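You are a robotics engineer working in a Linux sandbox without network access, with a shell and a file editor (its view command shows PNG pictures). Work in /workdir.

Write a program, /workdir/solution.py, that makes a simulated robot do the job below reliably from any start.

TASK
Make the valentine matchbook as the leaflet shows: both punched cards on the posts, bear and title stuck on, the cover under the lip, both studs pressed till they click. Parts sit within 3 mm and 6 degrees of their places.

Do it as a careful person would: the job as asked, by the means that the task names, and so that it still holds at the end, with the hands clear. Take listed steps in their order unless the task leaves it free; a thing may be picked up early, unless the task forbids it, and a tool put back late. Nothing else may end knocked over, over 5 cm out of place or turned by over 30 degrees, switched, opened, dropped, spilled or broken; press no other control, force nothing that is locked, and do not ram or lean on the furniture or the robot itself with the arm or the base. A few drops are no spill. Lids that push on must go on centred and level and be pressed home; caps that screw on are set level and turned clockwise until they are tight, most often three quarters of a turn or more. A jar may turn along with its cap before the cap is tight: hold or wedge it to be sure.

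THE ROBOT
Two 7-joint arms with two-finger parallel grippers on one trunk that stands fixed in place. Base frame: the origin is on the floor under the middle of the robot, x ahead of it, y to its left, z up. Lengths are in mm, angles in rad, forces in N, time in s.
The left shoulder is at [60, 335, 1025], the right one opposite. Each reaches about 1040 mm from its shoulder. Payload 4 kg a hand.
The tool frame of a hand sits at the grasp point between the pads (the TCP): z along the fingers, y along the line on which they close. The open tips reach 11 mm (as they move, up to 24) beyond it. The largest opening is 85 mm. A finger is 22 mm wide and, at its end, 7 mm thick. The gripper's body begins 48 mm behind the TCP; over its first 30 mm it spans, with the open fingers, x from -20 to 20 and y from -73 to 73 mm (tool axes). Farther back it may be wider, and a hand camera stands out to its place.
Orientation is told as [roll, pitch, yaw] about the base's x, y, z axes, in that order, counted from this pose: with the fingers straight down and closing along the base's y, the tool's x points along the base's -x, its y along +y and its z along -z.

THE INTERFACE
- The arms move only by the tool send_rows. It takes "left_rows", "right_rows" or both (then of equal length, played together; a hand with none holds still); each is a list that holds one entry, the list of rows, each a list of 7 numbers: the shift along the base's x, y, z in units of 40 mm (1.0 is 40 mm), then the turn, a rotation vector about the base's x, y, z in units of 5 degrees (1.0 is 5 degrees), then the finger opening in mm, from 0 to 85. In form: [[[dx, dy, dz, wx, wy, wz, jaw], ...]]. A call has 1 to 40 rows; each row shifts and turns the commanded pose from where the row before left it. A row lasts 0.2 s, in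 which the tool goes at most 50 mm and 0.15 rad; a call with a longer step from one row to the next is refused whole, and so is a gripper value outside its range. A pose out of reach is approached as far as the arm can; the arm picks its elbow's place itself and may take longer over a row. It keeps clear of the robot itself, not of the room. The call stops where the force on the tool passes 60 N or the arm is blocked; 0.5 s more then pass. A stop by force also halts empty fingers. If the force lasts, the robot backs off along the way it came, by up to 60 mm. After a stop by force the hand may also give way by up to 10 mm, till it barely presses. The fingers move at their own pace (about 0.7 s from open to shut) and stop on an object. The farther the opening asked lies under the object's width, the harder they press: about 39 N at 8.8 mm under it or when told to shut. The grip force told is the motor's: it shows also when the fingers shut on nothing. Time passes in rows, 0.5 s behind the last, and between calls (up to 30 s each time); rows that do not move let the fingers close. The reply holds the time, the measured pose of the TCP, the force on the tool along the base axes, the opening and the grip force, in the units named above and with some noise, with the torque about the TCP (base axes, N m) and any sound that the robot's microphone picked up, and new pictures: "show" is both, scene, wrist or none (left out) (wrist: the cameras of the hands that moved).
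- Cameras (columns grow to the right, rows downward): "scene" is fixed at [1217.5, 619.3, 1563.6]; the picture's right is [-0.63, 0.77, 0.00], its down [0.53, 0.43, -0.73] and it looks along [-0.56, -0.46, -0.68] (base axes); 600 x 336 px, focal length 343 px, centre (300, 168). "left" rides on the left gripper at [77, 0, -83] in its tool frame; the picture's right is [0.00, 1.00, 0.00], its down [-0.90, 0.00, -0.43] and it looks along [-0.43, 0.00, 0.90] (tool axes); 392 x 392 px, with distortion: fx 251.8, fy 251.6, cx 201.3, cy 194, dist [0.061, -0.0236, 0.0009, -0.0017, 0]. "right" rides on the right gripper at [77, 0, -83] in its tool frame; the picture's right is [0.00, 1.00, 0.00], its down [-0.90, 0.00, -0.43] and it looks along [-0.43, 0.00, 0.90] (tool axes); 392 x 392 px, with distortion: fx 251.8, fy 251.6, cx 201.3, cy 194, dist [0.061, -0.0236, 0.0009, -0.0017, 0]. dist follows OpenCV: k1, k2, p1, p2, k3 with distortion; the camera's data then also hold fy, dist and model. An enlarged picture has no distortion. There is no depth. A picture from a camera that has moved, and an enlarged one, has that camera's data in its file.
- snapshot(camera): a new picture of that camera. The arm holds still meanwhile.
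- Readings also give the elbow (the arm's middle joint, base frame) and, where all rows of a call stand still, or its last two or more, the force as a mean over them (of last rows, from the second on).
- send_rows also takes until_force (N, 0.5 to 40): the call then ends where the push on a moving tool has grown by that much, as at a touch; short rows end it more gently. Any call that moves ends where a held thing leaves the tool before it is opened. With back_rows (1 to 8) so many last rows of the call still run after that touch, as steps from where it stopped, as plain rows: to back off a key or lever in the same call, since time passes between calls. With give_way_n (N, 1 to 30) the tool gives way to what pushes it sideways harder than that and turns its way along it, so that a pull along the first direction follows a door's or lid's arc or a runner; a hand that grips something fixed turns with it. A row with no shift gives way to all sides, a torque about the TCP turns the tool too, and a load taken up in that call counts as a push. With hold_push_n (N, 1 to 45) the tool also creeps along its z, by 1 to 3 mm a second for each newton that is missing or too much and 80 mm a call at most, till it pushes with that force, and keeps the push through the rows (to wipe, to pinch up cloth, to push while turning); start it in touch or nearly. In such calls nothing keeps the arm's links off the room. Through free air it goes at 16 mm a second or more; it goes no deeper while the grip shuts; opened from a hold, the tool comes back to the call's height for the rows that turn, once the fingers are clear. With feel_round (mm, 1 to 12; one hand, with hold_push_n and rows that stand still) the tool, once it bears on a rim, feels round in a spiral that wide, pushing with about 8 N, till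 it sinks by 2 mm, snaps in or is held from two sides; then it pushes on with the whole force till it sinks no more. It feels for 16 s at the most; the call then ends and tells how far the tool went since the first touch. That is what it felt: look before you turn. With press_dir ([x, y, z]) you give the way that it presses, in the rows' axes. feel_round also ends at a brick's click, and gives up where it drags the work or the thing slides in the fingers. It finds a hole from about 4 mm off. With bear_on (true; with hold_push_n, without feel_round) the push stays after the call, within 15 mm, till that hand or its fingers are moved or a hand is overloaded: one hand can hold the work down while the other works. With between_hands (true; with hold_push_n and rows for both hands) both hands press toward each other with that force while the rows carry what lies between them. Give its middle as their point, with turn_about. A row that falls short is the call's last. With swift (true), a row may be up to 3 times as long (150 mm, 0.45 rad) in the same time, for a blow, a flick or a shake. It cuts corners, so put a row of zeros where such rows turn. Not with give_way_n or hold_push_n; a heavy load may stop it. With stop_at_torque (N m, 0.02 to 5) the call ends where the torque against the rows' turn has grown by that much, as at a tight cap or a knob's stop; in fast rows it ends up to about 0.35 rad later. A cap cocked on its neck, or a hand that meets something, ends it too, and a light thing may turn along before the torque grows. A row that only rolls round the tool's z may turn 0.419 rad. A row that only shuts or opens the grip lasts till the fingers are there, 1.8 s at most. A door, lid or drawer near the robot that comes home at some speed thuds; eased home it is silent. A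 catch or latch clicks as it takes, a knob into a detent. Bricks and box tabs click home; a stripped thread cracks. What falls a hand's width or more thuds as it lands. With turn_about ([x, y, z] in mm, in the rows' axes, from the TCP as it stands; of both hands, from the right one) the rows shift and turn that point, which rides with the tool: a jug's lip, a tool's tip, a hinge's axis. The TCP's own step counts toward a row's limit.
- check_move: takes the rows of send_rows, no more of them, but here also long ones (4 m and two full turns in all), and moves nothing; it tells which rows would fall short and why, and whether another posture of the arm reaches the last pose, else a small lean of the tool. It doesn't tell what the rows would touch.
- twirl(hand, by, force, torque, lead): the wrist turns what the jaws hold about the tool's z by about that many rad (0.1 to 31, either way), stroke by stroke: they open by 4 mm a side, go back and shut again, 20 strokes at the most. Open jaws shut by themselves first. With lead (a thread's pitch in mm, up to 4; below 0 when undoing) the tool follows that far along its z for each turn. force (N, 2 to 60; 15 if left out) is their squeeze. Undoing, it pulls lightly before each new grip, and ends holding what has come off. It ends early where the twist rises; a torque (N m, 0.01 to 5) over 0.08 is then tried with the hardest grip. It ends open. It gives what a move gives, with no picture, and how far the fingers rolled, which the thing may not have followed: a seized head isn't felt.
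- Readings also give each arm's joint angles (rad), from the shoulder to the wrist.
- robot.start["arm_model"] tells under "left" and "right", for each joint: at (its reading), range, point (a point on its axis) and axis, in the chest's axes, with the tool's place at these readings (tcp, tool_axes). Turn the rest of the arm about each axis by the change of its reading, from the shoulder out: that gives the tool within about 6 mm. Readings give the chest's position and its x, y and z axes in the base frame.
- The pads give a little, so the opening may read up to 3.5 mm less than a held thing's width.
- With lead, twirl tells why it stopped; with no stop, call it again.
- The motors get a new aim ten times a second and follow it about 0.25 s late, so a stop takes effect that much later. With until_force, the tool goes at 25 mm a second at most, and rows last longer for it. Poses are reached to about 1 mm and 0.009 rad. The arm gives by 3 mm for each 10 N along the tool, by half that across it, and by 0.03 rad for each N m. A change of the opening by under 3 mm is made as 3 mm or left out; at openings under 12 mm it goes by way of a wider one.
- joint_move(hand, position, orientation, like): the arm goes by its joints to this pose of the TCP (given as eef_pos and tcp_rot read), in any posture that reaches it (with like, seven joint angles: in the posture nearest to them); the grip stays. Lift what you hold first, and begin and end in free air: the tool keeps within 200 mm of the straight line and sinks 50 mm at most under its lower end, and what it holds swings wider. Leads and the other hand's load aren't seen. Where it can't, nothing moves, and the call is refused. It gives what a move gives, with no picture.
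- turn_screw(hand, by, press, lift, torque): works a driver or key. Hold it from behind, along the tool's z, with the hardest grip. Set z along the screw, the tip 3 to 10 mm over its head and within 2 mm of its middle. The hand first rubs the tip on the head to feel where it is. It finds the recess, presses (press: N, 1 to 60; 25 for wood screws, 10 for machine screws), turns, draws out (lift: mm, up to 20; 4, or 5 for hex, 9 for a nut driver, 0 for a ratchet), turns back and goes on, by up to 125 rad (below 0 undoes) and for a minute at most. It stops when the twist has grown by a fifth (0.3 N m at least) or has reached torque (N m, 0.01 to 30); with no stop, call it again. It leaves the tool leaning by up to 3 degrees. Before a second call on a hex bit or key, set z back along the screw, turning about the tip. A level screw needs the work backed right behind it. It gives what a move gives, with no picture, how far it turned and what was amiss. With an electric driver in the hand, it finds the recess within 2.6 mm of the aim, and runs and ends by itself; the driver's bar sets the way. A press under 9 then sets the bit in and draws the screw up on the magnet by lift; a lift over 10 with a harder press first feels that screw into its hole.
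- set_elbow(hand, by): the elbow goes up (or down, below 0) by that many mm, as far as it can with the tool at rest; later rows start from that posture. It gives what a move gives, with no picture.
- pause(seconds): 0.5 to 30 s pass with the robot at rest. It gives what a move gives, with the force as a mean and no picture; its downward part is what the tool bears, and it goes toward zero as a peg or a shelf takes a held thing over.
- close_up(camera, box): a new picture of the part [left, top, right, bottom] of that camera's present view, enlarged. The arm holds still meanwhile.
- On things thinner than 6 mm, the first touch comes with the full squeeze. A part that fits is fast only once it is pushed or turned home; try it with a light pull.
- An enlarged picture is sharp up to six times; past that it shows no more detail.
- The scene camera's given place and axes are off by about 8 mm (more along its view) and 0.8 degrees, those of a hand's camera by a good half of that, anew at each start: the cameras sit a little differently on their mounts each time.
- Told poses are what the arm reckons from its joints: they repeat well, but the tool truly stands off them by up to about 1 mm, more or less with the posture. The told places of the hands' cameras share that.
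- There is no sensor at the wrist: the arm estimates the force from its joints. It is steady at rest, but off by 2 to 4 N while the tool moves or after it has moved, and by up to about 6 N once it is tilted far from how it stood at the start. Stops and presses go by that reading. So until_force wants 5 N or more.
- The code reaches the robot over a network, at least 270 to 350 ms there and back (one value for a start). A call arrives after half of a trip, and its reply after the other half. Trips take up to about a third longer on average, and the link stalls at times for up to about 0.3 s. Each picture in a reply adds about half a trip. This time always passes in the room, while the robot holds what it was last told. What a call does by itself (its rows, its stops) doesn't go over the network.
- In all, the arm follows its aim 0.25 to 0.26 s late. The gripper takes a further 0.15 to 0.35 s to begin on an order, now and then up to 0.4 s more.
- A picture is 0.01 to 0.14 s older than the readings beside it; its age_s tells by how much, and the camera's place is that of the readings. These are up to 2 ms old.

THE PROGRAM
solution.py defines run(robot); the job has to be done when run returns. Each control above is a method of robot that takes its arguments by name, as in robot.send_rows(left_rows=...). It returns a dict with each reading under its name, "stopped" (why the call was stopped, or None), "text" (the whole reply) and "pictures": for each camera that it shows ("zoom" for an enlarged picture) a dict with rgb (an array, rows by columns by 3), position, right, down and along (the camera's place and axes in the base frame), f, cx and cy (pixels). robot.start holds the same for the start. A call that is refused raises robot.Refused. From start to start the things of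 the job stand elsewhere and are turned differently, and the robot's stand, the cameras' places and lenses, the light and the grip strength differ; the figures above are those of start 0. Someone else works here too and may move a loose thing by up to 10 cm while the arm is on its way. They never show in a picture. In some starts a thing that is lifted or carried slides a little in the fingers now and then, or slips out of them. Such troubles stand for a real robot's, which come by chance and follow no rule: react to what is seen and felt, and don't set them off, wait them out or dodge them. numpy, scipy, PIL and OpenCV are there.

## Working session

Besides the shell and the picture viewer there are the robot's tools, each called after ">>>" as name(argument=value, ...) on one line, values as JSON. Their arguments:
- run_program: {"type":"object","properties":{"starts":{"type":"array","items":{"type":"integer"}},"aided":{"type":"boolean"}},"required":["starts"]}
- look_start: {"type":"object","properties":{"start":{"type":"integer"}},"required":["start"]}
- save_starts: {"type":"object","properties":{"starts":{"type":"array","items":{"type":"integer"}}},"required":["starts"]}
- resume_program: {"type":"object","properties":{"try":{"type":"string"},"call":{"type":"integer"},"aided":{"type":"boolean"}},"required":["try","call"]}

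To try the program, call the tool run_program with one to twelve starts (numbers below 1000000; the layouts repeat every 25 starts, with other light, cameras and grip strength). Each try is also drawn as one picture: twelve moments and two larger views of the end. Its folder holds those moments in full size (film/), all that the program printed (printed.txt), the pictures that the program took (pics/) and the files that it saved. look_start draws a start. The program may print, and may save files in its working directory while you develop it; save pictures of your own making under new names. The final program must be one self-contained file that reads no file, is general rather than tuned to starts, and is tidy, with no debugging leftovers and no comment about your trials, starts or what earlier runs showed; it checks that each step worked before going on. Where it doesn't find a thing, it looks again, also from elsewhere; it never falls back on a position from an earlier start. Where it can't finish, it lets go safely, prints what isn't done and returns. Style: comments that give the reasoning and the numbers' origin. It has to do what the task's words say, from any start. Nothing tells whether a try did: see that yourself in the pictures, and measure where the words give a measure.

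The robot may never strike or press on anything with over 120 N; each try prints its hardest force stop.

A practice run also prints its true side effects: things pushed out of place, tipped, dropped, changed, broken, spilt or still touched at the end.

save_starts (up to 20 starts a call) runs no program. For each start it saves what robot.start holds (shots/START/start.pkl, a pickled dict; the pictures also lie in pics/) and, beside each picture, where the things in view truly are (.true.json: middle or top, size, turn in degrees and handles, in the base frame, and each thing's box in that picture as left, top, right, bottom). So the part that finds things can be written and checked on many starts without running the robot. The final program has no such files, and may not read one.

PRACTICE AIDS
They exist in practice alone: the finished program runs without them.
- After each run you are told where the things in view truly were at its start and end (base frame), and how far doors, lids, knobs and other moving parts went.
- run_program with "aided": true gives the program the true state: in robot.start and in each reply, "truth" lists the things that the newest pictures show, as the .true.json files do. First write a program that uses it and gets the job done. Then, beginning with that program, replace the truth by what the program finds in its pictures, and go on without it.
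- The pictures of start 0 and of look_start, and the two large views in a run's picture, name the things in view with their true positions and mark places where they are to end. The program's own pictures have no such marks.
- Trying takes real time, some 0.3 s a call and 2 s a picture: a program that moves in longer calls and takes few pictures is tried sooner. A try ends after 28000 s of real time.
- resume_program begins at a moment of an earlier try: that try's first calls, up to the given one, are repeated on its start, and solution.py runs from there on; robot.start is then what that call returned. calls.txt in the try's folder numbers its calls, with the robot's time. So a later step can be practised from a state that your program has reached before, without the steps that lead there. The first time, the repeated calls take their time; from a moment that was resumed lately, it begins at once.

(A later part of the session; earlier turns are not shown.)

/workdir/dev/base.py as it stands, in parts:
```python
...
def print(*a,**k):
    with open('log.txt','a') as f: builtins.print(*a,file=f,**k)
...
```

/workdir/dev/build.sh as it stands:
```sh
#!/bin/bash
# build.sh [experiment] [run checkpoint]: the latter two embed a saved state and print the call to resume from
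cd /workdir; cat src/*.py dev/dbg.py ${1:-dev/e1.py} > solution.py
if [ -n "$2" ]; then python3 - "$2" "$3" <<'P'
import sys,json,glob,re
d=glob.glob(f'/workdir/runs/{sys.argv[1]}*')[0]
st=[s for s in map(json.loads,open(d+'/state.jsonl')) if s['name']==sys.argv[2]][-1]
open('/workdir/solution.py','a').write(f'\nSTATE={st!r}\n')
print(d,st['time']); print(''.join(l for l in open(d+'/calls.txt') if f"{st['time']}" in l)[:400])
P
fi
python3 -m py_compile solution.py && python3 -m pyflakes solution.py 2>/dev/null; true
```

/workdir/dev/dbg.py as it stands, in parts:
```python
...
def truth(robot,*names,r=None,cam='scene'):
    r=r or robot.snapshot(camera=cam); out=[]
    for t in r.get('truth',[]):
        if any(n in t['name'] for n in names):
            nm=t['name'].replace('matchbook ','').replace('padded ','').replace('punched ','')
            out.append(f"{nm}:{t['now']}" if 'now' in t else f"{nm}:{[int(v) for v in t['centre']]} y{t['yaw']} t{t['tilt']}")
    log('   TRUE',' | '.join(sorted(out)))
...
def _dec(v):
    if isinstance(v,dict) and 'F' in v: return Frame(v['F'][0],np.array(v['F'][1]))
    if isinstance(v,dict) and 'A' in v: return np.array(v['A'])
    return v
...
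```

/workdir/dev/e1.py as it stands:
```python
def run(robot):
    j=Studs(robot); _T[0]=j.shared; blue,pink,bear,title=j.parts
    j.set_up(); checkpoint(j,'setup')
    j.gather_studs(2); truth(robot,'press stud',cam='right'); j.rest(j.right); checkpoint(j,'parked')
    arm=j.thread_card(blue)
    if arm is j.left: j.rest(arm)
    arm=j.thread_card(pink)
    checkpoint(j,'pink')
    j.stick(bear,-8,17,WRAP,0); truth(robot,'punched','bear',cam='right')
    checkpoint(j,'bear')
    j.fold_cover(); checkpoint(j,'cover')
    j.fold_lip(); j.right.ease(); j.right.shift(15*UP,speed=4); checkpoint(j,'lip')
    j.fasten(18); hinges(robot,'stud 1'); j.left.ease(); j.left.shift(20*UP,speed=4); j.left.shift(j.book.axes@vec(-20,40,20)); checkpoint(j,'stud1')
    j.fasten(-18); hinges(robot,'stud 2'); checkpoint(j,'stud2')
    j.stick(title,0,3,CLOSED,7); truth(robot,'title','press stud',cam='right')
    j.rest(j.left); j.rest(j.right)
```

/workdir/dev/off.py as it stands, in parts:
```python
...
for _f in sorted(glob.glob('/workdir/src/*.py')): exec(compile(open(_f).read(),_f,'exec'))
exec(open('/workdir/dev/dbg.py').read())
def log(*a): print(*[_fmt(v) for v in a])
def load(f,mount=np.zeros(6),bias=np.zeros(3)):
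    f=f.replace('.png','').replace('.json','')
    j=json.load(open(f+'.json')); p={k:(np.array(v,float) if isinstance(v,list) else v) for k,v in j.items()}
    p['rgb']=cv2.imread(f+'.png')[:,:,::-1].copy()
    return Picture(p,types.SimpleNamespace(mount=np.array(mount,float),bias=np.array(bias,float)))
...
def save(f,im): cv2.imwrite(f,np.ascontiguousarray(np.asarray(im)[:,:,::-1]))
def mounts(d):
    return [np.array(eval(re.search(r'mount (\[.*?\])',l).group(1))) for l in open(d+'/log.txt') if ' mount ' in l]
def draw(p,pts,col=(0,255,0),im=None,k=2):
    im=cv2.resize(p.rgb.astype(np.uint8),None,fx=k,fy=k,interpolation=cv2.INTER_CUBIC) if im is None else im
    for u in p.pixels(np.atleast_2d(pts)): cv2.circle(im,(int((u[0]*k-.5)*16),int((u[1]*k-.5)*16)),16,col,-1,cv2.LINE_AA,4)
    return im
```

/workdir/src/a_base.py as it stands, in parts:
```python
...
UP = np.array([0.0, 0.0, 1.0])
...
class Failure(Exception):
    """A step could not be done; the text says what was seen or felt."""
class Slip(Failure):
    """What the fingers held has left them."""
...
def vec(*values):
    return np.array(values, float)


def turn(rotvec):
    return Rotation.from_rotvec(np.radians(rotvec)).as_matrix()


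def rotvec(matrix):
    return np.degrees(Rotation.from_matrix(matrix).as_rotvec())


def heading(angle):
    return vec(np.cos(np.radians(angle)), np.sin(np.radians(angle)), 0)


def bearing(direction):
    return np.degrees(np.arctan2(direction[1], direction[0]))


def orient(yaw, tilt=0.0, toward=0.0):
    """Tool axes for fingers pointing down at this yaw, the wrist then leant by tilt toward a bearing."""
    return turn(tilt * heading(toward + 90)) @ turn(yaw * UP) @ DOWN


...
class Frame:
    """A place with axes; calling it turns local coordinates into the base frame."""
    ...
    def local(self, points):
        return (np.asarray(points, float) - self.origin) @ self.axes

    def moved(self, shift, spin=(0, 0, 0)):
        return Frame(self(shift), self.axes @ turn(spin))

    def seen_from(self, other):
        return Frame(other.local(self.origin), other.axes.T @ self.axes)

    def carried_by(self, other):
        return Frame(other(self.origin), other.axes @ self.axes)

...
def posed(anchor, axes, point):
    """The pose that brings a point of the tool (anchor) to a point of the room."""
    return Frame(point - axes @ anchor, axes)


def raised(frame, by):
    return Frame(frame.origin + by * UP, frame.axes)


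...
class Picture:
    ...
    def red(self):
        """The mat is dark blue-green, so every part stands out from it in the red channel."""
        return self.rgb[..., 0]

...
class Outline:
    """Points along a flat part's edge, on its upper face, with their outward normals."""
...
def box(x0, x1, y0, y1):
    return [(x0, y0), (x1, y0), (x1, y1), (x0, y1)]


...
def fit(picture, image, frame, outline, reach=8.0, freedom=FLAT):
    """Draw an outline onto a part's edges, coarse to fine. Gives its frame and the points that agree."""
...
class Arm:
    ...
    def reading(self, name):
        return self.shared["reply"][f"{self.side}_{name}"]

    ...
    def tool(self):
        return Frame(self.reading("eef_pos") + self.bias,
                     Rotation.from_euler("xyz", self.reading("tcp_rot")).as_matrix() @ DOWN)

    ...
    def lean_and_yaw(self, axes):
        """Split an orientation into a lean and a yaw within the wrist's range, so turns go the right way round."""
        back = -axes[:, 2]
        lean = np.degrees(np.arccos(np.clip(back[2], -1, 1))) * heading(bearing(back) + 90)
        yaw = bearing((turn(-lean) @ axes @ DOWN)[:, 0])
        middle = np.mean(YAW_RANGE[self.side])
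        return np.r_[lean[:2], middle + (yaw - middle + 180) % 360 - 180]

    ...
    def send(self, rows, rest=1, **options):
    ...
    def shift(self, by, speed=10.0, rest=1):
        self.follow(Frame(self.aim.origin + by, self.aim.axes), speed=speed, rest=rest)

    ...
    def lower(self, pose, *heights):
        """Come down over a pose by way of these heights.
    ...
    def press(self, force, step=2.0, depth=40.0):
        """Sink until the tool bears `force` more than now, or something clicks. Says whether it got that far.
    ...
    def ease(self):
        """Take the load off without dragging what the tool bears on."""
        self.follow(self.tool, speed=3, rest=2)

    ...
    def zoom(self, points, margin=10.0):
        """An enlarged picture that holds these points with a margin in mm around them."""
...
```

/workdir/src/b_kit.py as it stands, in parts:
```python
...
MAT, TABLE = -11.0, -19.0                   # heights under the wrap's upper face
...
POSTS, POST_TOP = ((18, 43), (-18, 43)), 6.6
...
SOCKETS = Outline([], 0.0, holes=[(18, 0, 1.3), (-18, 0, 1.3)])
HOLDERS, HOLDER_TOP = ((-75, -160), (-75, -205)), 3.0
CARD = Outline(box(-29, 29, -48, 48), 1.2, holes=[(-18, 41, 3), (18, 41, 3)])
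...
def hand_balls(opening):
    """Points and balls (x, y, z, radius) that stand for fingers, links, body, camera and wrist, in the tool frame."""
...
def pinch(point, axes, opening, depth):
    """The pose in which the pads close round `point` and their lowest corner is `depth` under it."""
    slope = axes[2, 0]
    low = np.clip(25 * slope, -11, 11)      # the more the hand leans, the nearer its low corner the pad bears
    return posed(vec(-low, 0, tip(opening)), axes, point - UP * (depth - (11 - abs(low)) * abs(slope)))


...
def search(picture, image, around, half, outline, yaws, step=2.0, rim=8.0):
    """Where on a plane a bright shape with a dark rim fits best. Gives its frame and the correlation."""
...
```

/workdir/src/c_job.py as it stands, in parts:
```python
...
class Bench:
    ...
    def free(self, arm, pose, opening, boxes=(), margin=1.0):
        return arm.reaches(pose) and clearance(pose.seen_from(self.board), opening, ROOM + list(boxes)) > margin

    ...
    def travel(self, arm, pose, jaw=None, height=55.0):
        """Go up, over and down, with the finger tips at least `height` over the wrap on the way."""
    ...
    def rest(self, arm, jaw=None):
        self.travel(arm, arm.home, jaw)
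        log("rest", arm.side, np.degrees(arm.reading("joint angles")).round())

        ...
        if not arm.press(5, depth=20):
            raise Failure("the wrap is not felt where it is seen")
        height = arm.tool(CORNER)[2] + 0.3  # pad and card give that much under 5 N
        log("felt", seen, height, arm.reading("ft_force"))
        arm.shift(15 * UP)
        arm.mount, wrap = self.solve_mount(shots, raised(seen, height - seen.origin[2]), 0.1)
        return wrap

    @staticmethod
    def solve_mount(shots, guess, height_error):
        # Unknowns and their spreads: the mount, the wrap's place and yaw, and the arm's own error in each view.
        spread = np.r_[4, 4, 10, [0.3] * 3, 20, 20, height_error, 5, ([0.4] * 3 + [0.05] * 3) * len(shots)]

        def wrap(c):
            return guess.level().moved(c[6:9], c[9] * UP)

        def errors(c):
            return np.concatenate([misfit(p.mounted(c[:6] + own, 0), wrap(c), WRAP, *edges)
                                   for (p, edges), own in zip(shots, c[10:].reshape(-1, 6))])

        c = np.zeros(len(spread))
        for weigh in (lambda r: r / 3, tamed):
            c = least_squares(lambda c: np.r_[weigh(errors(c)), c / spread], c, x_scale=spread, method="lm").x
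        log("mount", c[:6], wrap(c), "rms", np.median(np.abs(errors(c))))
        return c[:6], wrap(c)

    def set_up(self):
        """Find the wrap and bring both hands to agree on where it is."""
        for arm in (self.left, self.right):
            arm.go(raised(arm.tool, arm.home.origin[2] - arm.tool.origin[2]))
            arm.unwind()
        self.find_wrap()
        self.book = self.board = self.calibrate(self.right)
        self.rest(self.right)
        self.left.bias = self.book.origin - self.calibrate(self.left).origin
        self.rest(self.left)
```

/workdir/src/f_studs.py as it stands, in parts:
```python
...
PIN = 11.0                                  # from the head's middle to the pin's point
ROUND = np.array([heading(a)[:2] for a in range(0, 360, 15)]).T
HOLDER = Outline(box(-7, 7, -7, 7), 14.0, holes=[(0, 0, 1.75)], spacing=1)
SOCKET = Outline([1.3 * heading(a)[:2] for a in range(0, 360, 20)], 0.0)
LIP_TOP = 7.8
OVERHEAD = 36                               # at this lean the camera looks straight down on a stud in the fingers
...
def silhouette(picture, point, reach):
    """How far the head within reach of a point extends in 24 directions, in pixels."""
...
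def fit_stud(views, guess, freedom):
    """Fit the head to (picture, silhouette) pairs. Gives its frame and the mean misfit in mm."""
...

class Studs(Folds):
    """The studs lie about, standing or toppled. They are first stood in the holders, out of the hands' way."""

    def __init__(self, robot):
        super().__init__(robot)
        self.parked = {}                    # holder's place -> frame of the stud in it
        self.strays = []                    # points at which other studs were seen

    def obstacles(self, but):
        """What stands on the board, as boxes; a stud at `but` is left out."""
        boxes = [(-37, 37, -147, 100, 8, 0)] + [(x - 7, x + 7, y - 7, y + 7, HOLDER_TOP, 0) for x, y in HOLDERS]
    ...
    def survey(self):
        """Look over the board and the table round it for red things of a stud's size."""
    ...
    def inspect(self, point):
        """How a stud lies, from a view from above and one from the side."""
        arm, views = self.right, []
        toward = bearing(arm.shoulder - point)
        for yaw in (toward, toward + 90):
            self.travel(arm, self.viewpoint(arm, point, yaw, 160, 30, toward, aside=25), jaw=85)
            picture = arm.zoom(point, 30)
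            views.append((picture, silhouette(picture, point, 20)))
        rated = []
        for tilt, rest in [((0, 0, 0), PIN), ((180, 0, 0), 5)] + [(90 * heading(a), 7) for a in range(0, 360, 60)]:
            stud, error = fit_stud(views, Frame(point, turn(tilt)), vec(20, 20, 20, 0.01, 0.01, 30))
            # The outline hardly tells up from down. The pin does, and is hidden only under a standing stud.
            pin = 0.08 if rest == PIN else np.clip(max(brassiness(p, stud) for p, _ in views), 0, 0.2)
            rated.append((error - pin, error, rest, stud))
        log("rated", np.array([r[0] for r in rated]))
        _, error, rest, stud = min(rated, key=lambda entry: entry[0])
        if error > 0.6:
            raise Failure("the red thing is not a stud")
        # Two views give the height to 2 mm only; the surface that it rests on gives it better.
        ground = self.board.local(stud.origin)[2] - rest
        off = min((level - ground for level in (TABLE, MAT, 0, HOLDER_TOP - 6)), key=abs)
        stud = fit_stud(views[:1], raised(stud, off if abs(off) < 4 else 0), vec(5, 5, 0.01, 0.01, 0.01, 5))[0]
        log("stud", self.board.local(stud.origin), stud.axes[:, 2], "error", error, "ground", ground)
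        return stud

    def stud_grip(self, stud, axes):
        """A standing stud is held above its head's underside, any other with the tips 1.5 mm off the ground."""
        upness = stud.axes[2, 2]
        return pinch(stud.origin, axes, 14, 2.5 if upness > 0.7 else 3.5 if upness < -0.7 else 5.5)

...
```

View /tmp/a.png

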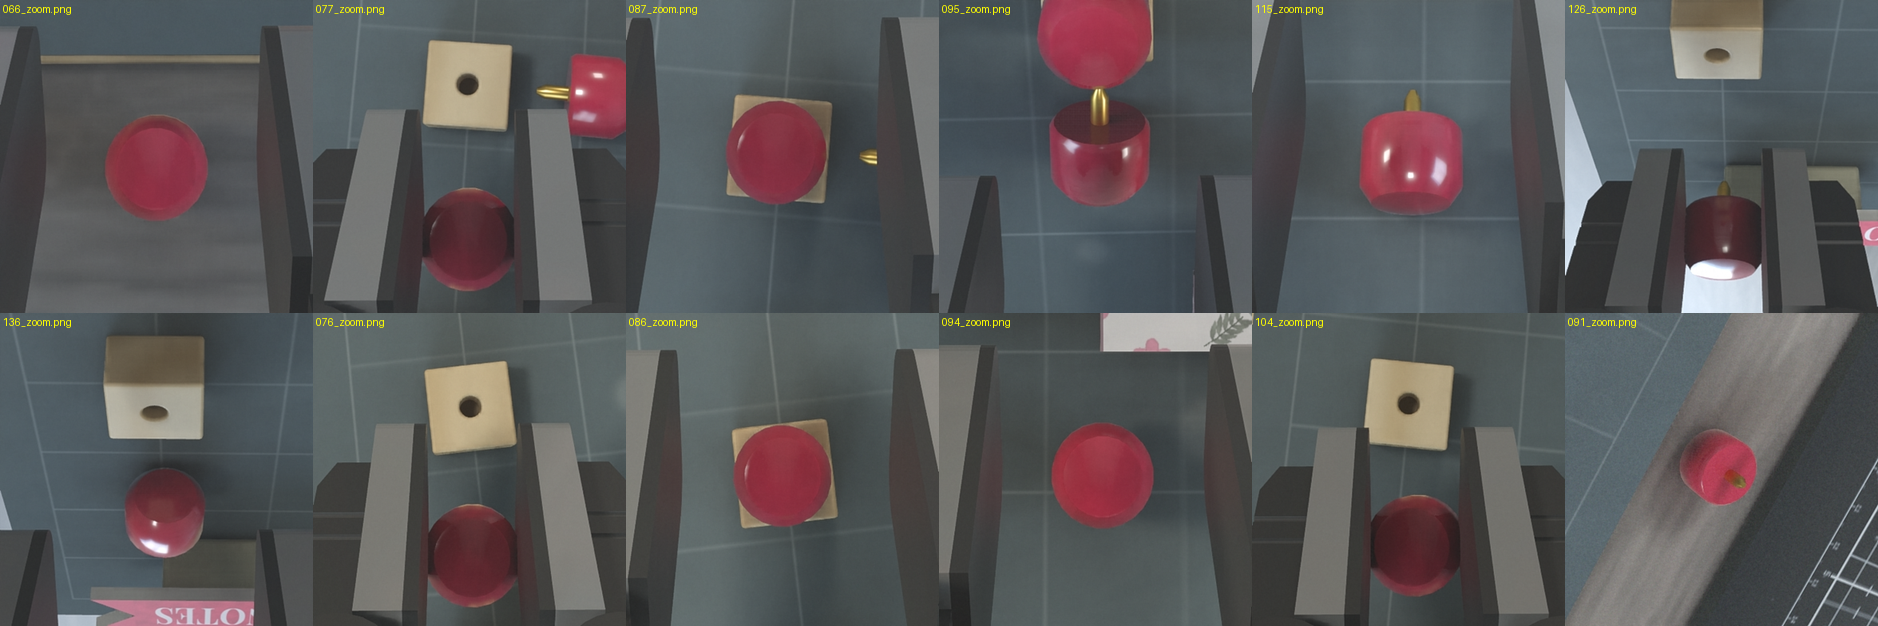

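```bash
cd /workdir; cat > /tmp/t.py <<'P'
exec(open('/workdir/dev/off.py').read())
d='runs/033_start17'; m=mounts(d)[0]
st=[json.loads(l) for l in open(d+'/state.jsonl')][0]; B=_dec(st['job']['board'])
for f,y in((77,-160),(136,-205),(126,-205)):
  p=load(f'{d}/pics/{f:03d}_zoom',m)
  for z in (3,1,-1,-3):
    O=Outline(box(-7,7,-7,7),0.0,holes=[(0,0,1.6)],spacing=1)
    fr,ag=fit(p,p.red(),B.moved((-75,y,z)),O,3,vec(4,4,0.01,0.01,0.01,3))
    fr2,ag2=fit(p,p.red(),fr,O,1,vec(9,9,9,0.01,0.01,3))
    log(f,z,fr.seen_from(B),ag.mean(),'free',fr2.seen_from(B),ag2.mean())
ims=[]
for f,y in((77,-160),(136,-205)):
  p=load(f'{d}/pics/{f:03d}_zoom',m); im=None
  for z,c in((3,(255,0,0)),(-1,(0,255,0)),(-11,(0,0,255))): im=draw(p,B.moved((-75,y,z))(O.points),c,im)
  ims.append(im)
save('/tmp/a.png',np.hstack(ims))
P
python3 /tmp/t.py
```

```text
77 3 <[-74.93, -160.21, 3.0] y-0.37 t0.0> 0.78 free <[-74.91, -159.59, -3.45] y-0.07 t0.0> 0.95
77 1 <[-74.91, -160.07, 1.0] y-0.17 t0.0> 0.97 free <[-74.91, -159.59, -3.45] y-0.06 t0.0> 0.95
77 -1 <[-74.83, -159.83, -1.0] y-0.31 t0.0> 1.00 free <[-74.91, -159.59, -3.46] y-0.07 t0.0> 0.95
77 -3 <[-74.9, -159.64, -3.0] y-0.12 t0.0> 1.00 free <[-74.91, -159.59, -3.46] y-0.06 t0.0> 0.95
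136 3 <[-75.12, -205.26, 3.0] y-3.72 t0.0> 0.20 free <[-75.25, -201.59, 5.54] y-5.12 t0.0> 0.22
136 1 <[-74.97, -208.48, 1.0] y-2.46 t0.0> 0.18 free <[-74.89, -214.41, -2.88] y-2.35 t0.0> 0.23
136 -1 <[-74.62, -202.94, -1.0] y0.08 t0.0> 0.72 free <[-74.7, -205.23, -2.47] y0.00 t0.0> 0.69
136 -3 <[-74.74, -206.06, -3.0] y0.01 t0.0> 0.72 free <[-74.7, -205.24, -2.48] y0.00 t0.0> 0.69
126 3 <[-75.32, -205.05, 3.0] y-4.87 t0.0> 0.24 free <[-75.31, -200.94, 5.57] y-4.30 t0.0> 0.23
126 1 <[-75.17, -208.27, 1.0] y-4.56 t0.0> 0.20 free <[-75.3, -200.66, 5.74] y-4.11 t0.0> 0.24
126 -1 <[-74.43, -202.66, -1.0] y0.21 t0.0> 0.77 free <[-74.61, -204.9, -2.45] y0.16 t0.0> 0.76
126 -3 <[-74.64, -205.75, -3.0] y0.11 t0.0> 0.73 free <[-74.61, -204.88, -2.44] y0.15 t0.0> 0.76
```

View /tmp/a.png

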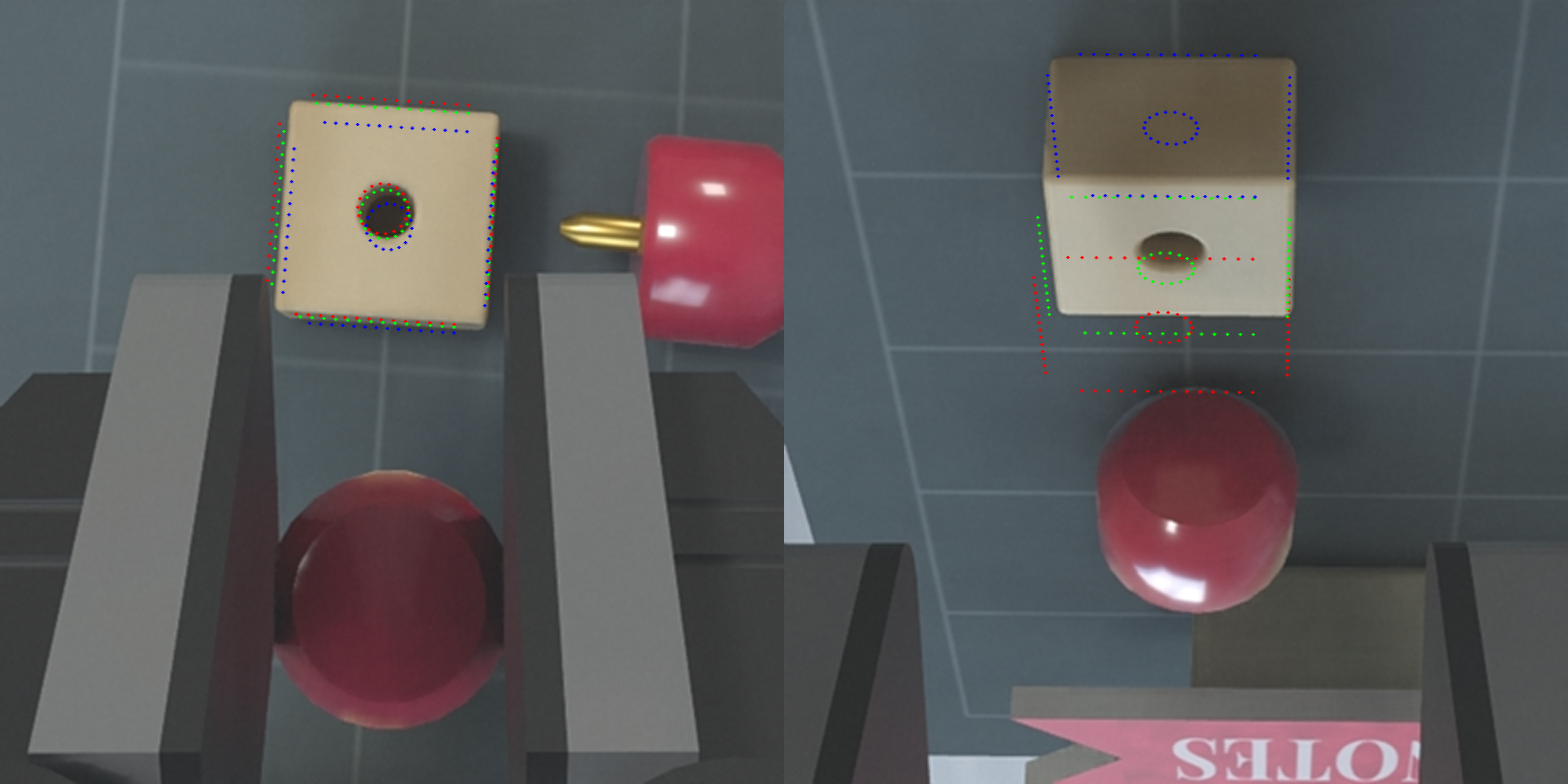

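```bash
cd /workdir; sed -i 's/HOLDERS, HOLDER_TOP = ((-75, -160), (-75, -205)), 3.0/HOLDERS, HOLDER_TOP, HOLDER_FLOOR = ((-75, -160), (-75, -205)), -2.5, -6.7/' src/b_kit.py
python3 - <<'P'
s=open('/workdir/src/f_studs.py').read()
s=s.replace("Outline(box(-7, 7, -7, 7), 14.0,","Outline(box(-7, 7, -7, 7), 8.5,").replace("(TABLE, MAT, 0, HOLDER_TOP - 6)","(TABLE, MAT, 0)")
s=s.replace('''

class Studs(Folds):''','''

def pin_at(held, axes, point):
    """The pose near these axes in which the held stud stands upright with its point there."""
    return posed(held(0, 0, -PIN), turn(np.degrees(np.cross(axes @ held.axes[:, 2], UP))) @ axes, point)


class Studs(Folds):''')
s=s[:s.index("    def stud_grip(")]+'''    @staticmethod
    def stud_grip(stud, axes):
        """A standing stud is held down to its head's underside, any other with the tips 1.5 mm off the ground."""
        upness = stud.axes[2, 2]
        return pinch(stud.origin, axes, 14, 4.5 if upness > 0.7 else 3.5 if upness < -0.7 else 5.5)

    def stud_moves(self, stud, holder):
        """Free moves (arm, axes at the stud, pose and stud's frame at the end): into a holder, else to lie on the mat.

        The hand turns a stud by a quarter turn at most, as it goes from leaning 60 degrees one way to 30 the other.
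        """
        def fits(pose):
            return all(self.free(arm, raised(pose, up), opening, boxes, 0.5) for up, opening in ((0, 14), (0, 24), (25, 24)))

        boxes, upness, head = self.obstacles(stud.origin), stud.axes[2, 2], bearing(stud.axes[:, 2])
        around = [self.board.yaw + a for a in (-90, 180, -135, 135, -45, 90, 45, 0)]
        if upness > 0.7:
            grips = [(yaw, lean, 0) for lean in (OVERHEAD, 15, 50) for yaw in around]
        elif upness < -0.7:
            grips = [] if holder else [(yaw, 60, 90) for yaw in around]
        elif holder:
            grips = [(head, 60, 90)]
        else:
            grips = [(head + flip, lean, 0) for lean in (0, 20, -20, 40, -35, 60) for flip in (0, 180)]
        ends = [holder(0, 0, 8)] if holder else [self.board(-72, y, MAT + 7) for y in (-70, -10, 50)]
        for arm, (yaw, lean, dip) in itertools.product((self.right, self.left), grips):
            grip = self.stud_grip(stud, orient(yaw, lean, yaw))
            held = stud.seen_from(grip)
            for end, end_yaw in itertools.product(ends, around) if fits(grip) else ():
                pose = posed(held.origin, orient(end_yaw, lean - dip, end_yaw), end)
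                lowest = self.board.local(pose(hand_balls(24)[:, :3]))[:, 2].min()
                pose = raised(pose, max(0, MAT + 1.5 - lowest))
                if fits(pose):
                    yield arm, grip.axes, pose, Frame(end, pose.axes @ held.axes)

    def plan_stud(self, stud, holder):
        """A move into the holder, or else one after which there is such a move."""
        by_the_mat = (move for move in self.stud_moves(stud, None) if any(self.stud_moves(move[3], holder)))
        for move in itertools.chain(self.stud_moves(stud, holder), by_the_mat):
            log("plan", move[0].side, move[0].lean_and_yaw(move[1]), move[0].lean_and_yaw(move[2].axes), self.board.local(move[3].origin))
            return move
        raise Failure("no hand can take the stud as it lies")

    @staticmethod
    def see_stud(picture, guess, spread, reach=8.0):
        """Correct a stud's place sideways, and a lying one's bearing. A poor outline leaves the guess as it is."""
        freedom = vec(spread, spread, 0.01, 0.01, 0.01, 5 if abs(guess.axes[2, 2]) < 0.7 else 0.01)
        stud, error = fit_stud([(picture, silhouette(picture, guess.origin, reach))], guess, freedom)
        log("see stud", stud.origin - guess.origin, rotvec(stud.axes @ guess.axes.T), error)
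        return stud if error < 0.7 else guess

    def pick_stud(self, arm, stud, axes, foot=None):
        """Gives the stud's frame in the tool's. In a holder it may lean: its point is then at `foot`."""
        self.travel(arm, raised(self.stud_grip(stud, axes), 22), jaw=24, height=30)
        stud = self.see_stud(arm.zoom(stud.origin, 22), stud, 5)
        arm.lower(self.stud_grip(stud, axes), 8, 3, 0)
        held = stud.seen_from(arm.tool)
        width = arm.grip(0)
        log("stud gripped", width, arm.tool.origin - self.stud_grip(stud, axes).origin)
        if not 11 < width < 15.5:
            raise Slip("the fingers did not get the stud")
        arm.shift(20 * UP, speed=6)
        stud = held.carried_by(arm.tool)
        held = self.see_stud(arm.zoom(stud.origin, 13), stud, 2).seen_from(arm.tool)
        truth(arm.robot, "press stud", cam=arm.side)
        return held

    def peer(self, arm, held, axes, hole):
        """Hold the stud short of a hole so that one picture shows both. Gives it and the stud's frame in the tool's."""
        pose = pin_at(held, axes, hole - 22 * heading(bearing(axes[:, 0])) + 5 * UP)
        self.travel(arm, raised(pose, 8), height=30)
        arm.lower(pose, 4, 0)
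        stud = held.carried_by(arm.tool)
        picture = arm.zoom([hole, stud.origin], 13)
        if axes[2, 0] > 0:                  # with the camera under the hand the stud shows as a dark blur
            held = self.see_stud(picture, stud, 2).seen_from(arm.tool)
        truth(arm.robot, "press stud", cam=arm.side)
        return picture, held

    def park(self, arm, held, axes, holder):
        def depth():
            return -holder.local(held.carried_by(arm.tool)(0, 0, -PIN))[2]

        picture, held = self.peer(arm, held, axes, holder.origin)
        holder, agree = fit(picture, picture.red(), holder, HOLDER, 3.5, vec(4, 4, 0.2, 0.01, 0.01, 3))
        log("holder", holder.seen_from(self.board), agree.mean())
        arm.lower(pin_at(held, axes, holder.origin), 4, 2.5, 1.5)
        arm.press(4, step=2.5, depth=10)
        log("in holder", depth(), arm.reading("ft_force"))
        if depth() < 2:
            arm.send([], rest=3, hold_push_n=5, feel_round=4, press_dir=[0, 0, -1])
            log("felt round", depth(), arm.reading("ft_force"))
        arm.ease()
        arm.grip(24)
        arm.shift(22 * UP, speed=6)
        stud = Frame(holder(0, 0, HOLDER_FLOOR - HOLDER_TOP + PIN))
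        truth(arm.robot, "press stud", cam=arm.side)
        return self.see_stud(arm.zoom(stud.origin, 22), stud, 3, reach=4)

    def stand_up(self, point):
        """Bring the stud near this point into a free holder."""
        spot = next(spot for spot in HOLDERS if spot not in self.parked)
        holder = self.board.moved((*spot, HOLDER_TOP))
        for _ in range(3):
            stud = self.inspect(point)
            self.strays = [other for other in self.strays if np.linalg.norm(other - stud.origin) > 13]
            arm, axes, pose, end = self.plan_stud(stud, holder)
            if arm is self.left:
                self.rest(self.right)
            held = self.pick_stud(arm, stud, axes)
            if end.axes[2, 2] > 0.7:
                self.parked[spot] = self.park(arm, held, pose.axes, holder)
            else:
                self.travel(arm, raised(pose, 15), height=30)
                arm.lower(pose, 5, 0)
                arm.grip(20)
                arm.send([], rest=5)        # let it come to rest between the fingers
                arm.shift(22 * UP, speed=6)
            if arm is self.left:
                self.rest(arm)
            if spot in self.parked:
                return
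            point = end.origin
        raise Failure("the stud does not stay as it is put")

    def gather_studs(self, count):
        self.survey()
        for point in list(self.strays):
            if len(self.parked) < count:
                self.stand_up(point)

    def fasten(self, x):
        """Press a stud from a holder into the post at x."""
        def point():
            return socket.local(held.carried_by(arm.tool)(0, 0, -PIN))

        arm, axes = self.right, self.book.axes @ orient(-90, OVERHEAD, -90)
        held = self.pick_stud(arm, self.parked.pop(min(self.parked)), axes)
        for _ in range(4):
            picture, held = self.peer(arm, held, axes, self.book(x, 43, LIP_TOP))
            socket, score = search(picture, -picture.red(), self.book.moved((x, 43, POST_TOP)), (5, 5), SOCKET, [0], 0.1, 0.7)
            log("socket", self.book.local(socket.origin), score)
            snaps = self.shared["snaps"]
            arm.lower(pin_at(held, axes, socket.origin), 5, 3.5, 2.5)
            log("over socket", point())
            arm.press(5, depth=16)
            log("entered", point(), arm.reading("ft_force"))
            if point()[2] < -0.5:
                arm.press(22)
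                log("pressed", point(), arm.reading("ft_force"))
            arm.ease()
            if self.shared["snaps"] > snaps:
                arm.grip(24)
                arm.shift(22 * UP, speed=6)
                return
            arm.shift(10 * UP, speed=3)
        raise Failure("the stud does not click into its post")
'''
open('/workdir/src/f_studs.py','w').write(s)
s=open('/workdir/dev/dbg.py').read()
s+='''
def run(robot):
    import traceback
    try: job(robot)
    except Exception: log('CRASH',' | '.join(l.strip() for l in traceback.format_exc().split('\\n') if l.strip() and not set(l.strip())<=set('~^'))[-600:]); print('CRASH')
'''
open('/workdir/dev/dbg.py','w').write(s)
P
sed -i 's/^def run(robot)/def job(robot)/' dev/e1.py; dev/build.sh
```

```text
(no output)
```

>>> run_program(starts=[17,8,1], aided=true)

```text
start 17: the program ran to its end; ended at 128 s after 54 calls; force stops 0; side effects: mb stud0 is still touched; picture: runs/034_start17/film.png
truly, at the start (base frame, mm): blue punched card middle [675.0, 155.0, 771.0], turned 178.0 degrees; pink punched card middle [675.0, -275.0, 771.0], turned -178.0 degrees; padded bear sticker middle [580.0, 138.0, 771.0], turned 180.0 degrees; padded title sticker middle [580.0, -295.0, 771.0], turned 180.0 degrees; red press stud middle [521.0, -173.0, 758.0], turned -173.0 degrees; red press stud middle [585.0, -190.0, 765.0], turned 88.0 degrees; matchbook wrap front cover middle [640.0, -133.0, 768.0], turned to -0.0 degrees (shut 90.0, open 0.0); matchbook wrap spine middle [640.0, -86.0, 768.0], turned to -0.0 degrees (shut 90.0, open 0.0); grey project board middle [635.0, -60.0, 760.0], turned -90.0 degrees; matchbook wrap middle [640.0, -30.0, 768.0], turned 180.0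 degrees; matchbook leaflet middle [610.0, 484.0, 883.0], turned -90.0 degrees; matchbook wrap foot fold middle [640.0, 26.0, 768.0], turned to 0.0 degrees (shut 90.0, open 0.0); matchbook wrap lip middle [640.0, 41.0, 768.0], turned to 0.0 degrees (shut 90.0, open 0.0); floral card scrap middle [836.0, -204.0, 756.0], turned -92.0 degrees
truly, at the end (base frame, mm): blue punched card middle [675.0, 155.0, 771.0], turned 178.0 degrees; pink punched card middle [675.0, -275.0, 771.0], turned -178.0 degrees; padded bear sticker middle [580.0, 138.0, 771.0], turned 180.0 degrees; padded title sticker middle [580.0, -295.0, 771.0], turned 180.0 degrees; red press stud middle [520.0, -173.0, 778.0], turned -173.0 degrees; red press stud middle [585.0, -190.0, 765.0], turned 88.0 degrees; matchbook wrap front cover middle [640.0, -133.0, 769.0], turned to -0.0 degrees (shut 90.0, open 0.0); matchbook wrap spine middle [640.0, -85.0, 769.0], turned to 0.1 degrees (shut 90.0, open 0.0); grey project board middle [635.0, -60.0, 760.0], turned -90.0 degrees; matchbook wrap middle [640.0, -30.0, 768.0], turned 180.0 degrees; matchbook wrap foot fold middle [640.0, 26.0, 769.0], turned to 0.1 degrees (shut 90.0, open 0.0); matchbook wrap lip middle [640.0, 42.0, 769.0], turned to 0.0 degrees (shut 90.0, open 0.0); matchbook leaflet middle [610.0, 484.0, 883.0], turned -90.0 degrees; floral card scrap middle [836.0, -204.0, 756.0], turned -92.0 degrees; decorated library card middle [918.0, -128.0, 765.0], turned -68.0 degrees; black craft mat middle [949.0, -101.0, 753.0], turned -90.0 degrees
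truly, parts that move: matchbook wrap front cover turns from 90 (shut) to 0 (open) degrees: -0 at the start, -0 to -0 on the way, -0 at the end; matchbook wrap spine turns from 90 (shut) to 0 (open) degrees: -0 at the start, -0 to 0.1 on the way, 0.1 at the end; matchbook wrap foot fold turns from 90 (shut) to 0 (open) degrees: 0 at the start, 0 to 0.1 on the way, 0.1 at the end; matchbook wrap lip turns from 90 (shut) to 0 (open) degrees: 0 at the start, 0 to 0 on the way, 0 at the end
CRASH

start 8: the program ran to its end; ended at 166 s after 78 calls; force stops 0; side effects: none; picture: runs/034_start8/film.png
truly, at the start (base frame, mm): blue punched card middle [675.0, 205.0, 771.0], turned 178.0 degrees; pink punched card middle [675.0, -225.0, 771.0], turned -178.0 degrees; padded bear sticker middle [580.0, 188.0, 771.0], turned 180.0 degrees; padded title sticker middle [580.0, -245.0, 771.0], turned 180.0 degrees; red press stud middle [750.0, 113.0, 758.0], turned -97.0 degrees; red press stud middle [727.0, -226.0, 766.0], turned -27.0 degrees; matchbook wrap front cover middle [640.0, -83.0, 768.0], turned to -0.0 degrees (shut 90.0, open 0.0); matchbook wrap spine middle [640.0, -36.0, 768.0], turned to -0.0 degrees (shut 90.0, open 0.0); matchbook leaflet middle [643.0, 542.0, 883.0], turned -87.0 degrees; matchbook wrap middle [640.0, 20.0, 768.0], turned 180.0 degrees; grey project board middle [635.0, -10.0, 760.0], turned -90.0 degrees; matchbook wrap lip middle [640.0, 91.0, 768.0], turned to 0.0 degrees (shut 90.0, open 0.0); matchbook wrap foot fold middle [640.0, 76.0, 768.0], turned to 0.0 degrees (shut 90.0, open 0.0)
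truly, at the end (base frame, mm): blue punched card middle [675.0, 205.0, 771.0], turned 178.0 degrees; pink punched card middle [675.0, -225.0, 771.0], turned -178.0 degrees; padded bear sticker middle [580.0, 188.0, 771.0], turned 180.0 degrees; padded title sticker middle [580.0, -245.0, 771.0], turned 180.0 degrees; red press stud middle [750.0, 113.0, 758.0], turned -97.0 degrees; red press stud middle [565.0, -140.0, 770.0], turned -27.0 degrees; matchbook wrap lip middle [640.0, 91.0, 769.0], turned to 0.0 degrees (shut 90.0, open 0.0); matchbook wrap foot fold middle [640.0, 76.0, 769.0], turned to 0.1 degrees (shut 90.0, open 0.0); matchbook wrap middle [640.0, 19.0, 768.0], turned -180.0 degrees; grey project board middle [635.0, -10.0, 760.0], turned -90.0 degrees; matchbook wrap spine middle [640.0, -36.0, 769.0], turned to 0.3 degrees (shut 90.0, open 0.0); matchbook wrap front cover middle [640.0, -84.0, 769.0], turned to -0.0 degrees (shut 90.0, open 0.0); envelope cutout middle [913.0, 185.0, 757.0], turned -90.0 degrees; black jar lid middle [963.0, 108.0, 769.0], turned -89.0 degrees; decorated library card middle [918.0, -78.0, 765.0], turned -68.0 degrees; blank library card middle [955.0, 215.0, 756.0], turned -72.0 degrees
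truly, parts that move: matchbook wrap front cover turns from 90 (shut) to 0 (open) degrees: -0 at the start, -0 to -0 on the way, -0 at the end; matchbook wrap spine turns from 90 (shut) to 0 (open) degrees: -0 at the start, -0 to 0.3 on the way, 0.3 at the end; matchbook wrap lip turns from 90 (shut) to 0 (open) degrees: 0 at the start, 0 to 0 on the way, 0 at the end; matchbook wrap foot fold turns from 90 (shut) to 0 (open) degrees: 0 at the start, 0 to 0.1 on the way, 0.1 at the end
CRASH

start 1: the program ran to its end; ended at 651 s after 347 calls; force stops 0; side effects: none; picture: runs/034_start1/film.png
truly, at the start (base frame, mm): blue punched card middle [675.0, 155.0, 771.0], turned 178.0 degrees; pink punched card middle [675.0, -275.0, 771.0], turned -178.0 degrees; padded bear sticker middle [580.0, 138.0, 771.0], turned 180.0 degrees; padded title sticker middle [580.0, -295.0, 771.0], turned 180.0 degrees; red press stud middle [588.0, 52.0, 766.0], turned -38.0 degrees; red press stud middle [722.0, -56.0, 766.0], turned 81.0 degrees; matchbook leaflet middle [633.0, 479.0, 883.0], turned -95.0 degrees; matchbook wrap front cover middle [640.0, -133.0, 768.0], turned to -0.0 degrees (shut 90.0, open 0.0); matchbook wrap spine middle [640.0, -86.0, 768.0], turned to -0.0 degrees (shut 90.0, open 0.0); cream library card middle [832.0, 415.0, 750.0], turned -93.0 degrees; pink library card middle [835.0, 335.0, 750.0], turned -86.0 degrees; matchbook wrap middle [640.0, -30.0, 768.0], turned 180.0 degrees; grey project board middle [635.0, -60.0, 760.0], turned -90.0 degrees; blue library card middle [835.0, 495.0, 750.0], turned -88.0 degrees; matchbook wrap foot fold middle [640.0, 26.0, 768.0], turned to 0.0 degrees (shut 90.0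, open 0.0); matchbook wrap lip middle [640.0, 41.0, 768.0], turned to 0.0 degrees (shut 90.0, open 0.0)
truly, at the end (base frame, mm): padded title sticker middle [643.0, -57.0, 777.0], turned 179.0 degrees; red press stud middle [661.0, 20.0, 780.0], turned 47.0 degrees; red press stud middle [625.0, 21.0, 780.0], turned 80.0 degrees; matchbook leaflet middle [633.0, 479.0, 883.0], turned -95.0 degrees
truly, parts that move: matchbook wrap front cover turns from 90 (shut) to 0 (open) degrees: -0 at the start, -2.5 to 133.5 on the way, 119.4 at the end; matchbook wrap spine turns from 90 (shut) to 0 (open) degrees: -0 at the start, -2.3 to 119.3 on the way, 59.4 at the end; matchbook wrap foot fold turns from 90 (shut) to 0 (open) degrees: 0 at the start, -0.8 to 115.1 on the way, 100.9 at the end; matchbook wrap lip turns from 90 (shut) to 0 (open) degrees: 0 at the start, 0 to 96.1 on the way, 77 at the end; heart matchbook cover turns from 0 (shut) to 165 (open) degrees: -0 at the start, -0 to -0 on the way, -0 at the end
```

```bash
cd /workdir; for s in 17 8 1; do echo == $s; sed -n '/CHECKPOINT setup/,/CHECKPOINT parked/p;/CHECKPOINT lip/,$p' runs/034_start$s/log.txt | grep -v rated | cut -c1-170 | sed 's/red press stud//g'; grep CRASH runs/034_start$s/log.txt; done
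```

```text
== 17
93.8 CHECKPOINT setup
100.2 strays [-119.61, -142.76, -5.0] [-52.14, -160.34, -5.0]
110.2 stud [-118.44, -142.94, -8.0] [-0.0, -0.0, 1.0] error 0.30 ground -19.59
110.2 plan right [-0.05, -36.0, -180.08] [-0.05, -36.0, -180.08] [-75.0, -160.0, 5.5]
117.6 see stud [0.12, -0.21, -0.0] [0.0, 0.0, -0.0] 0.25
125.0 stud gripped 13.10 [0.71, 0.03, -0.2]
126.8 CRASH ked') | File "solution.py", line 1096, in gather_studs | self.stand_up(point) | File "solution.py", line 1076, in stand_up | held = self.pick_stud(arm, stud, 
126.8 CRASH ked') | File "solution.py", line 1096, in gather_studs | self.stand_up(point) | File "solution.py", line 1076, in stand_up | held = self.pick_stud(arm, stud, axes) | File "solution.py", line 1030, in pick_stud | held = self.see_stud(arm.zoom(stud.origin, 13), stud, 2).seen_from(arm.tool) | File "solution.py", line 1014, in see_stud | stud, error = fit_stud([(picture, silhouette(picture, guess.origin, reach))], guess, freedom) | File "solution.py", line 878, in silhouette | raise Failure("no stud is to be seen where one should be") | <run_path>.Failure: no stud is to be seen where one should be
== 8
102.1 CHECKPOINT setup
108.3 strays [92.02, -247.12, -5.0] [103.27, 93.57, -5.0]
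118.6 stud [87.7, -245.55, -0.0] [-0.0, 0.0, 1.0] error 0.28 ground -12.02
118.6 plan right [36.0, -0.13, -90.21] [36.0, -0.13, -90.21] [-75.0, -160.0, 5.5]
123.2 see stud [-0.3, 0.43, -0.0] [-0.0, -0.0, 0.0] 0.22
130.5 stud gripped 13.60 [0.1, -0.03, 0.59]
132.3 see stud [1.62, -0.37, 0.0] [0.0, 0.0, -0.0] 0.36
132.3    TRUE :[728, -226, 787] y-27.0 t1 | :[750, 113, 758] y-97.0 t180
138.7 see stud [-0.93, 0.06, 0.0] [0.0, -0.0, -0.0] 0.45
138.7    TRUE :[564, -162, 781] y-27.0 t0 | :[750, 113, 758] y-97.0 t180
138.7 holder <[-74.87, -159.61, -2.55] y0.09 t0.0> 0.96
151.2 in holder 5.74 [0.4, -1.0, 3.7]
156.7    TRUE :[565, -140, 770] y-27.0 t0 | :[750, 113, 758] y-97.0 t180
156.7 see stud [0.37, -0.15, -0.0] [-0.0, -0.0, 0.0] 0.23
165.6 stud [109.54, 93.67, -14.0] [0.0, 0.0, -1.0] error 0.25 ground -19.21
165.6 CRASH Traceback (most recent call last): | File "solution.py", line 1182, in run | try: job(robot) | File "solution.py", line 1187, in job | j.gather_studs(2); trut
165.6 CRASH Traceback (most recent call last): | File "solution.py", line 1182, in run | try: job(robot) | File "solution.py", line 1187, in job | j.gather_studs(2); truth(robot,'press stud',cam='right'); j.rest(j.right); checkpoint(j,'parked') | File "solution.py", line 1096, in gather_studs | self.stand_up(point) | File "solution.py", line 1073, in stand_up | arm, axes, pose, end = self.plan_stud(stud, holder) | File "solution.py", line 1008, in plan_stud | raise Failure("no hand can take the stud as it lies") | <run_path>.Failure: no hand can take the stud as it lies
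== 1
107.1 CHECKPOINT setup
113.4 strays [84.85, -24.54, -5.0] [-50.0, 81.67, -5.0]
123.5 stud [82.22, -25.81, -0.0] [-0.0, 0.0, 1.0] error 0.23 ground -12.20
123.5 plan right [36.0, 0.03, -89.95] [36.0, 0.03, -89.95] [-75.0, -160.0, 5.5]
127.5 see stud [-0.0, 0.21, -0.0] [-0.0, -0.0, 0.0] 0.25
135.1 stud gripped 13.30 [0.21, -0.01, 0.3]
137.0 see stud [0.26, 0.63, 0.0] [-0.0, 0.0, -0.0] 0.69
137.0    TRUE :[588, 52, 766] y-38.0 t0 | :[722, -56, 787] y81.0 t0
143.9 see stud [-0.66, -0.52, -0.0] [-0.0, -0.0, 0.0] 0.38
143.9    TRUE :[565, -214, 780] y81.0 t0
143.9 holder <[-75.21, -159.65, -2.63] y0.05 t0.0> 1.00
156.8 in holder 5.36 [-1.6, -2.7, 5.9]
162.6    TRUE :[565, -190, 770] y81.0 t0
162.6 see stud [-0.13, 0.74, -0.0] [-0.0, -0.0, 0.0] 0.27
171.7 stud [-51.89, 82.29, -0.0] [-0.0, -0.0, 1.0] error 0.21 ground -11.93
171.7 plan right [0.05, -50.0, -179.95] [50.0, 0.05, -89.95] [-75.0, -205.0, 5.5]
178.2 see stud [0.61, -0.11, -0.0] [-0.0, -0.0, -0.0] 0.32
185.8 stud gripped 13.60 [-0.09, -0.25, -0.69]
187.7 see stud [1.54, -1.1, -0.0] [0.0, -0.0, -0.0] 2.15
187.7    TRUE :[588, 53, 788] y-42.0 t3
196.3 see stud [-0.17, 1.09, -0.0] [0.0, -0.0, -0.0] 0.58
196.3    TRUE :[564, -257, 781] y49.0 t3 | :[565, -190, 770] y81.0 t0
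196.3 holder <[-74.58, -204.68, -2.61] y-0.09 t0.0> 1.00
209.0 in holder 5.82 [0.0, -1.7, 5.8]
214.6    TRUE :[565, -190, 770] y81.0 t0 | :[565, -236, 770] y48.0 t0
214.6 see stud [0.15, -0.54, -0.0] [0.0, -0.0, 0.0] 0.34
214.6    TRUE :[565, -190, 770] y81.0 t0 | :[565, -236, 770] y48.0 t0
219.8 rest right [22.0, 19.0, 50.0, 79.0, 166.0, -88.0, -63.0]
219.8 CHECKPOINT parked
486.5 CHECKPOINT lip
490.4 see stud [0.48, 0.51, -0.0] [-0.0, -0.0, 0.0] 0.25
498.0 stud gripped 13.60 [0.02, 0.24, 0.51]
499.9 see stud [-0.56, -0.35, -0.0] [-0.0, -0.0, 0.0] 0.24
499.9    TRUE :[565, -189, 770] y81.0 t0 | :[565, -236, 790] y48.0 t0
506.6 see stud [1.02, 0.43, 0.0] [-0.0, 0.0, -0.0] 0.43
506.6    TRUE :[659, -6, 789] y48.0 t0
506.6 socket [19.6, 42.2, 6.6] 0.91
512.0 over socket [-0.0, 0.0, 2.26]
519.4 entered [0.48, 0.03, -2.22] [1.0, -1.2, 4.7]
528.7    REPLY right heard: snap q [29.0, 62.0, 32.0, 67.0, 108.0, -68.0, -66.0] tool [659.9, 11.8, 805.6]
528.7 pressed [1.07, 0.9, -3.27] [0.3, -1.6, 14.6]
535.1    HINGE stud 1 spine None cover 95.4 foot 91.2 lip 93.4 | [641.0, -29.0, 768.0] y-180.0 t0
543.3 CHECKPOINT stud1
545.9 see stud [1.08, 0.31, -0.0] [-0.0, -0.0, 0.0] 0.25
553.6 stud gripped 13.60 [-0.33, 0.63, -0.17]
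555.5 see stud [-1.21, 0.23, -0.0] [-0.0, -0.0, 0.0] 0.26
555.5    TRUE :[566, -189, 790] y81.0 t2 | :[659, 15, 780] y48.0 t0
562.0 see stud [-0.81, 1.25, -0.0] [-0.0, 0.0, -0.0] 1.01
562.0    TRUE :[623, -7, 789] y80.0 t2 | :[659, 15, 780] y48.0 t0
562.0 socket [-17.6, 42.6, 6.6] 0.87
567.3 over socket [-0.62, 0.14, 2.19]
576.6 entered [0.2, 0.67, -1.7] [-0.5, -1.8, 7.1]
582.2    REPLY right heard: snap q [31.0, 59.0, 30.0, 76.0, 107.0, -65.0, -62.0] tool [624.0, 12.6, 804.7]
582.2 pressed [0.97, 1.16, -2.98] [-2.2, -1.9, 13.3]
588.4    HINGE stud 2 spine None cover 93.8 foot 100.7 lip 77.2 | [643.0, -27.0, 768.0] y179.0 t0
588.4 CHECKPOINT stud2
593.5 locate title <[-58.62, -264.22, 3.15] y-0.06 t0.0> 0.93 1.00
601.0 gripped right [0.0, 0.0, 0.0] 56.10 17.90 [0.14, -0.39, -0.19]
609.4 book <[3.43, 7.16, 0.03] y-0.62 t0.0> 51
609.4 print <[0.0, 0.0, 0.0] y-0.00 t0.0> 0.86
614.4 lowered [0.4, 0.17, 2.21] [-0.2, -0.4, 0.1]
624.1 pinned [0.36, 2.63, 1.23] [-3.6, -2.8, 6.9] [0.0, -0.9, -2.6]
635.9 pressed [1.51, 0.73, -2.48] [-2.9, -5.9, 11.3]
640.4 book <[2.49, 7.21, -0.38] y-1.06 t0.0> 72
640.4 print <[1.0, 1.5, 0.0] y0.00 t0.0> 0.87
640.4    TRUE :[625, 21, 780] y80.0 t0 | :[661, 20, 780] y47.0 t0 | title sticker:[643, -57, 777] y179.0 t1
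647.2 rest left [-54.0, 32.0, -75.0, 77.0, 30.0, 93.0, 74.0]
651.1 rest right [26.0, 22.0, 59.0, 78.0, 162.0, -90.0, -60.0]
```

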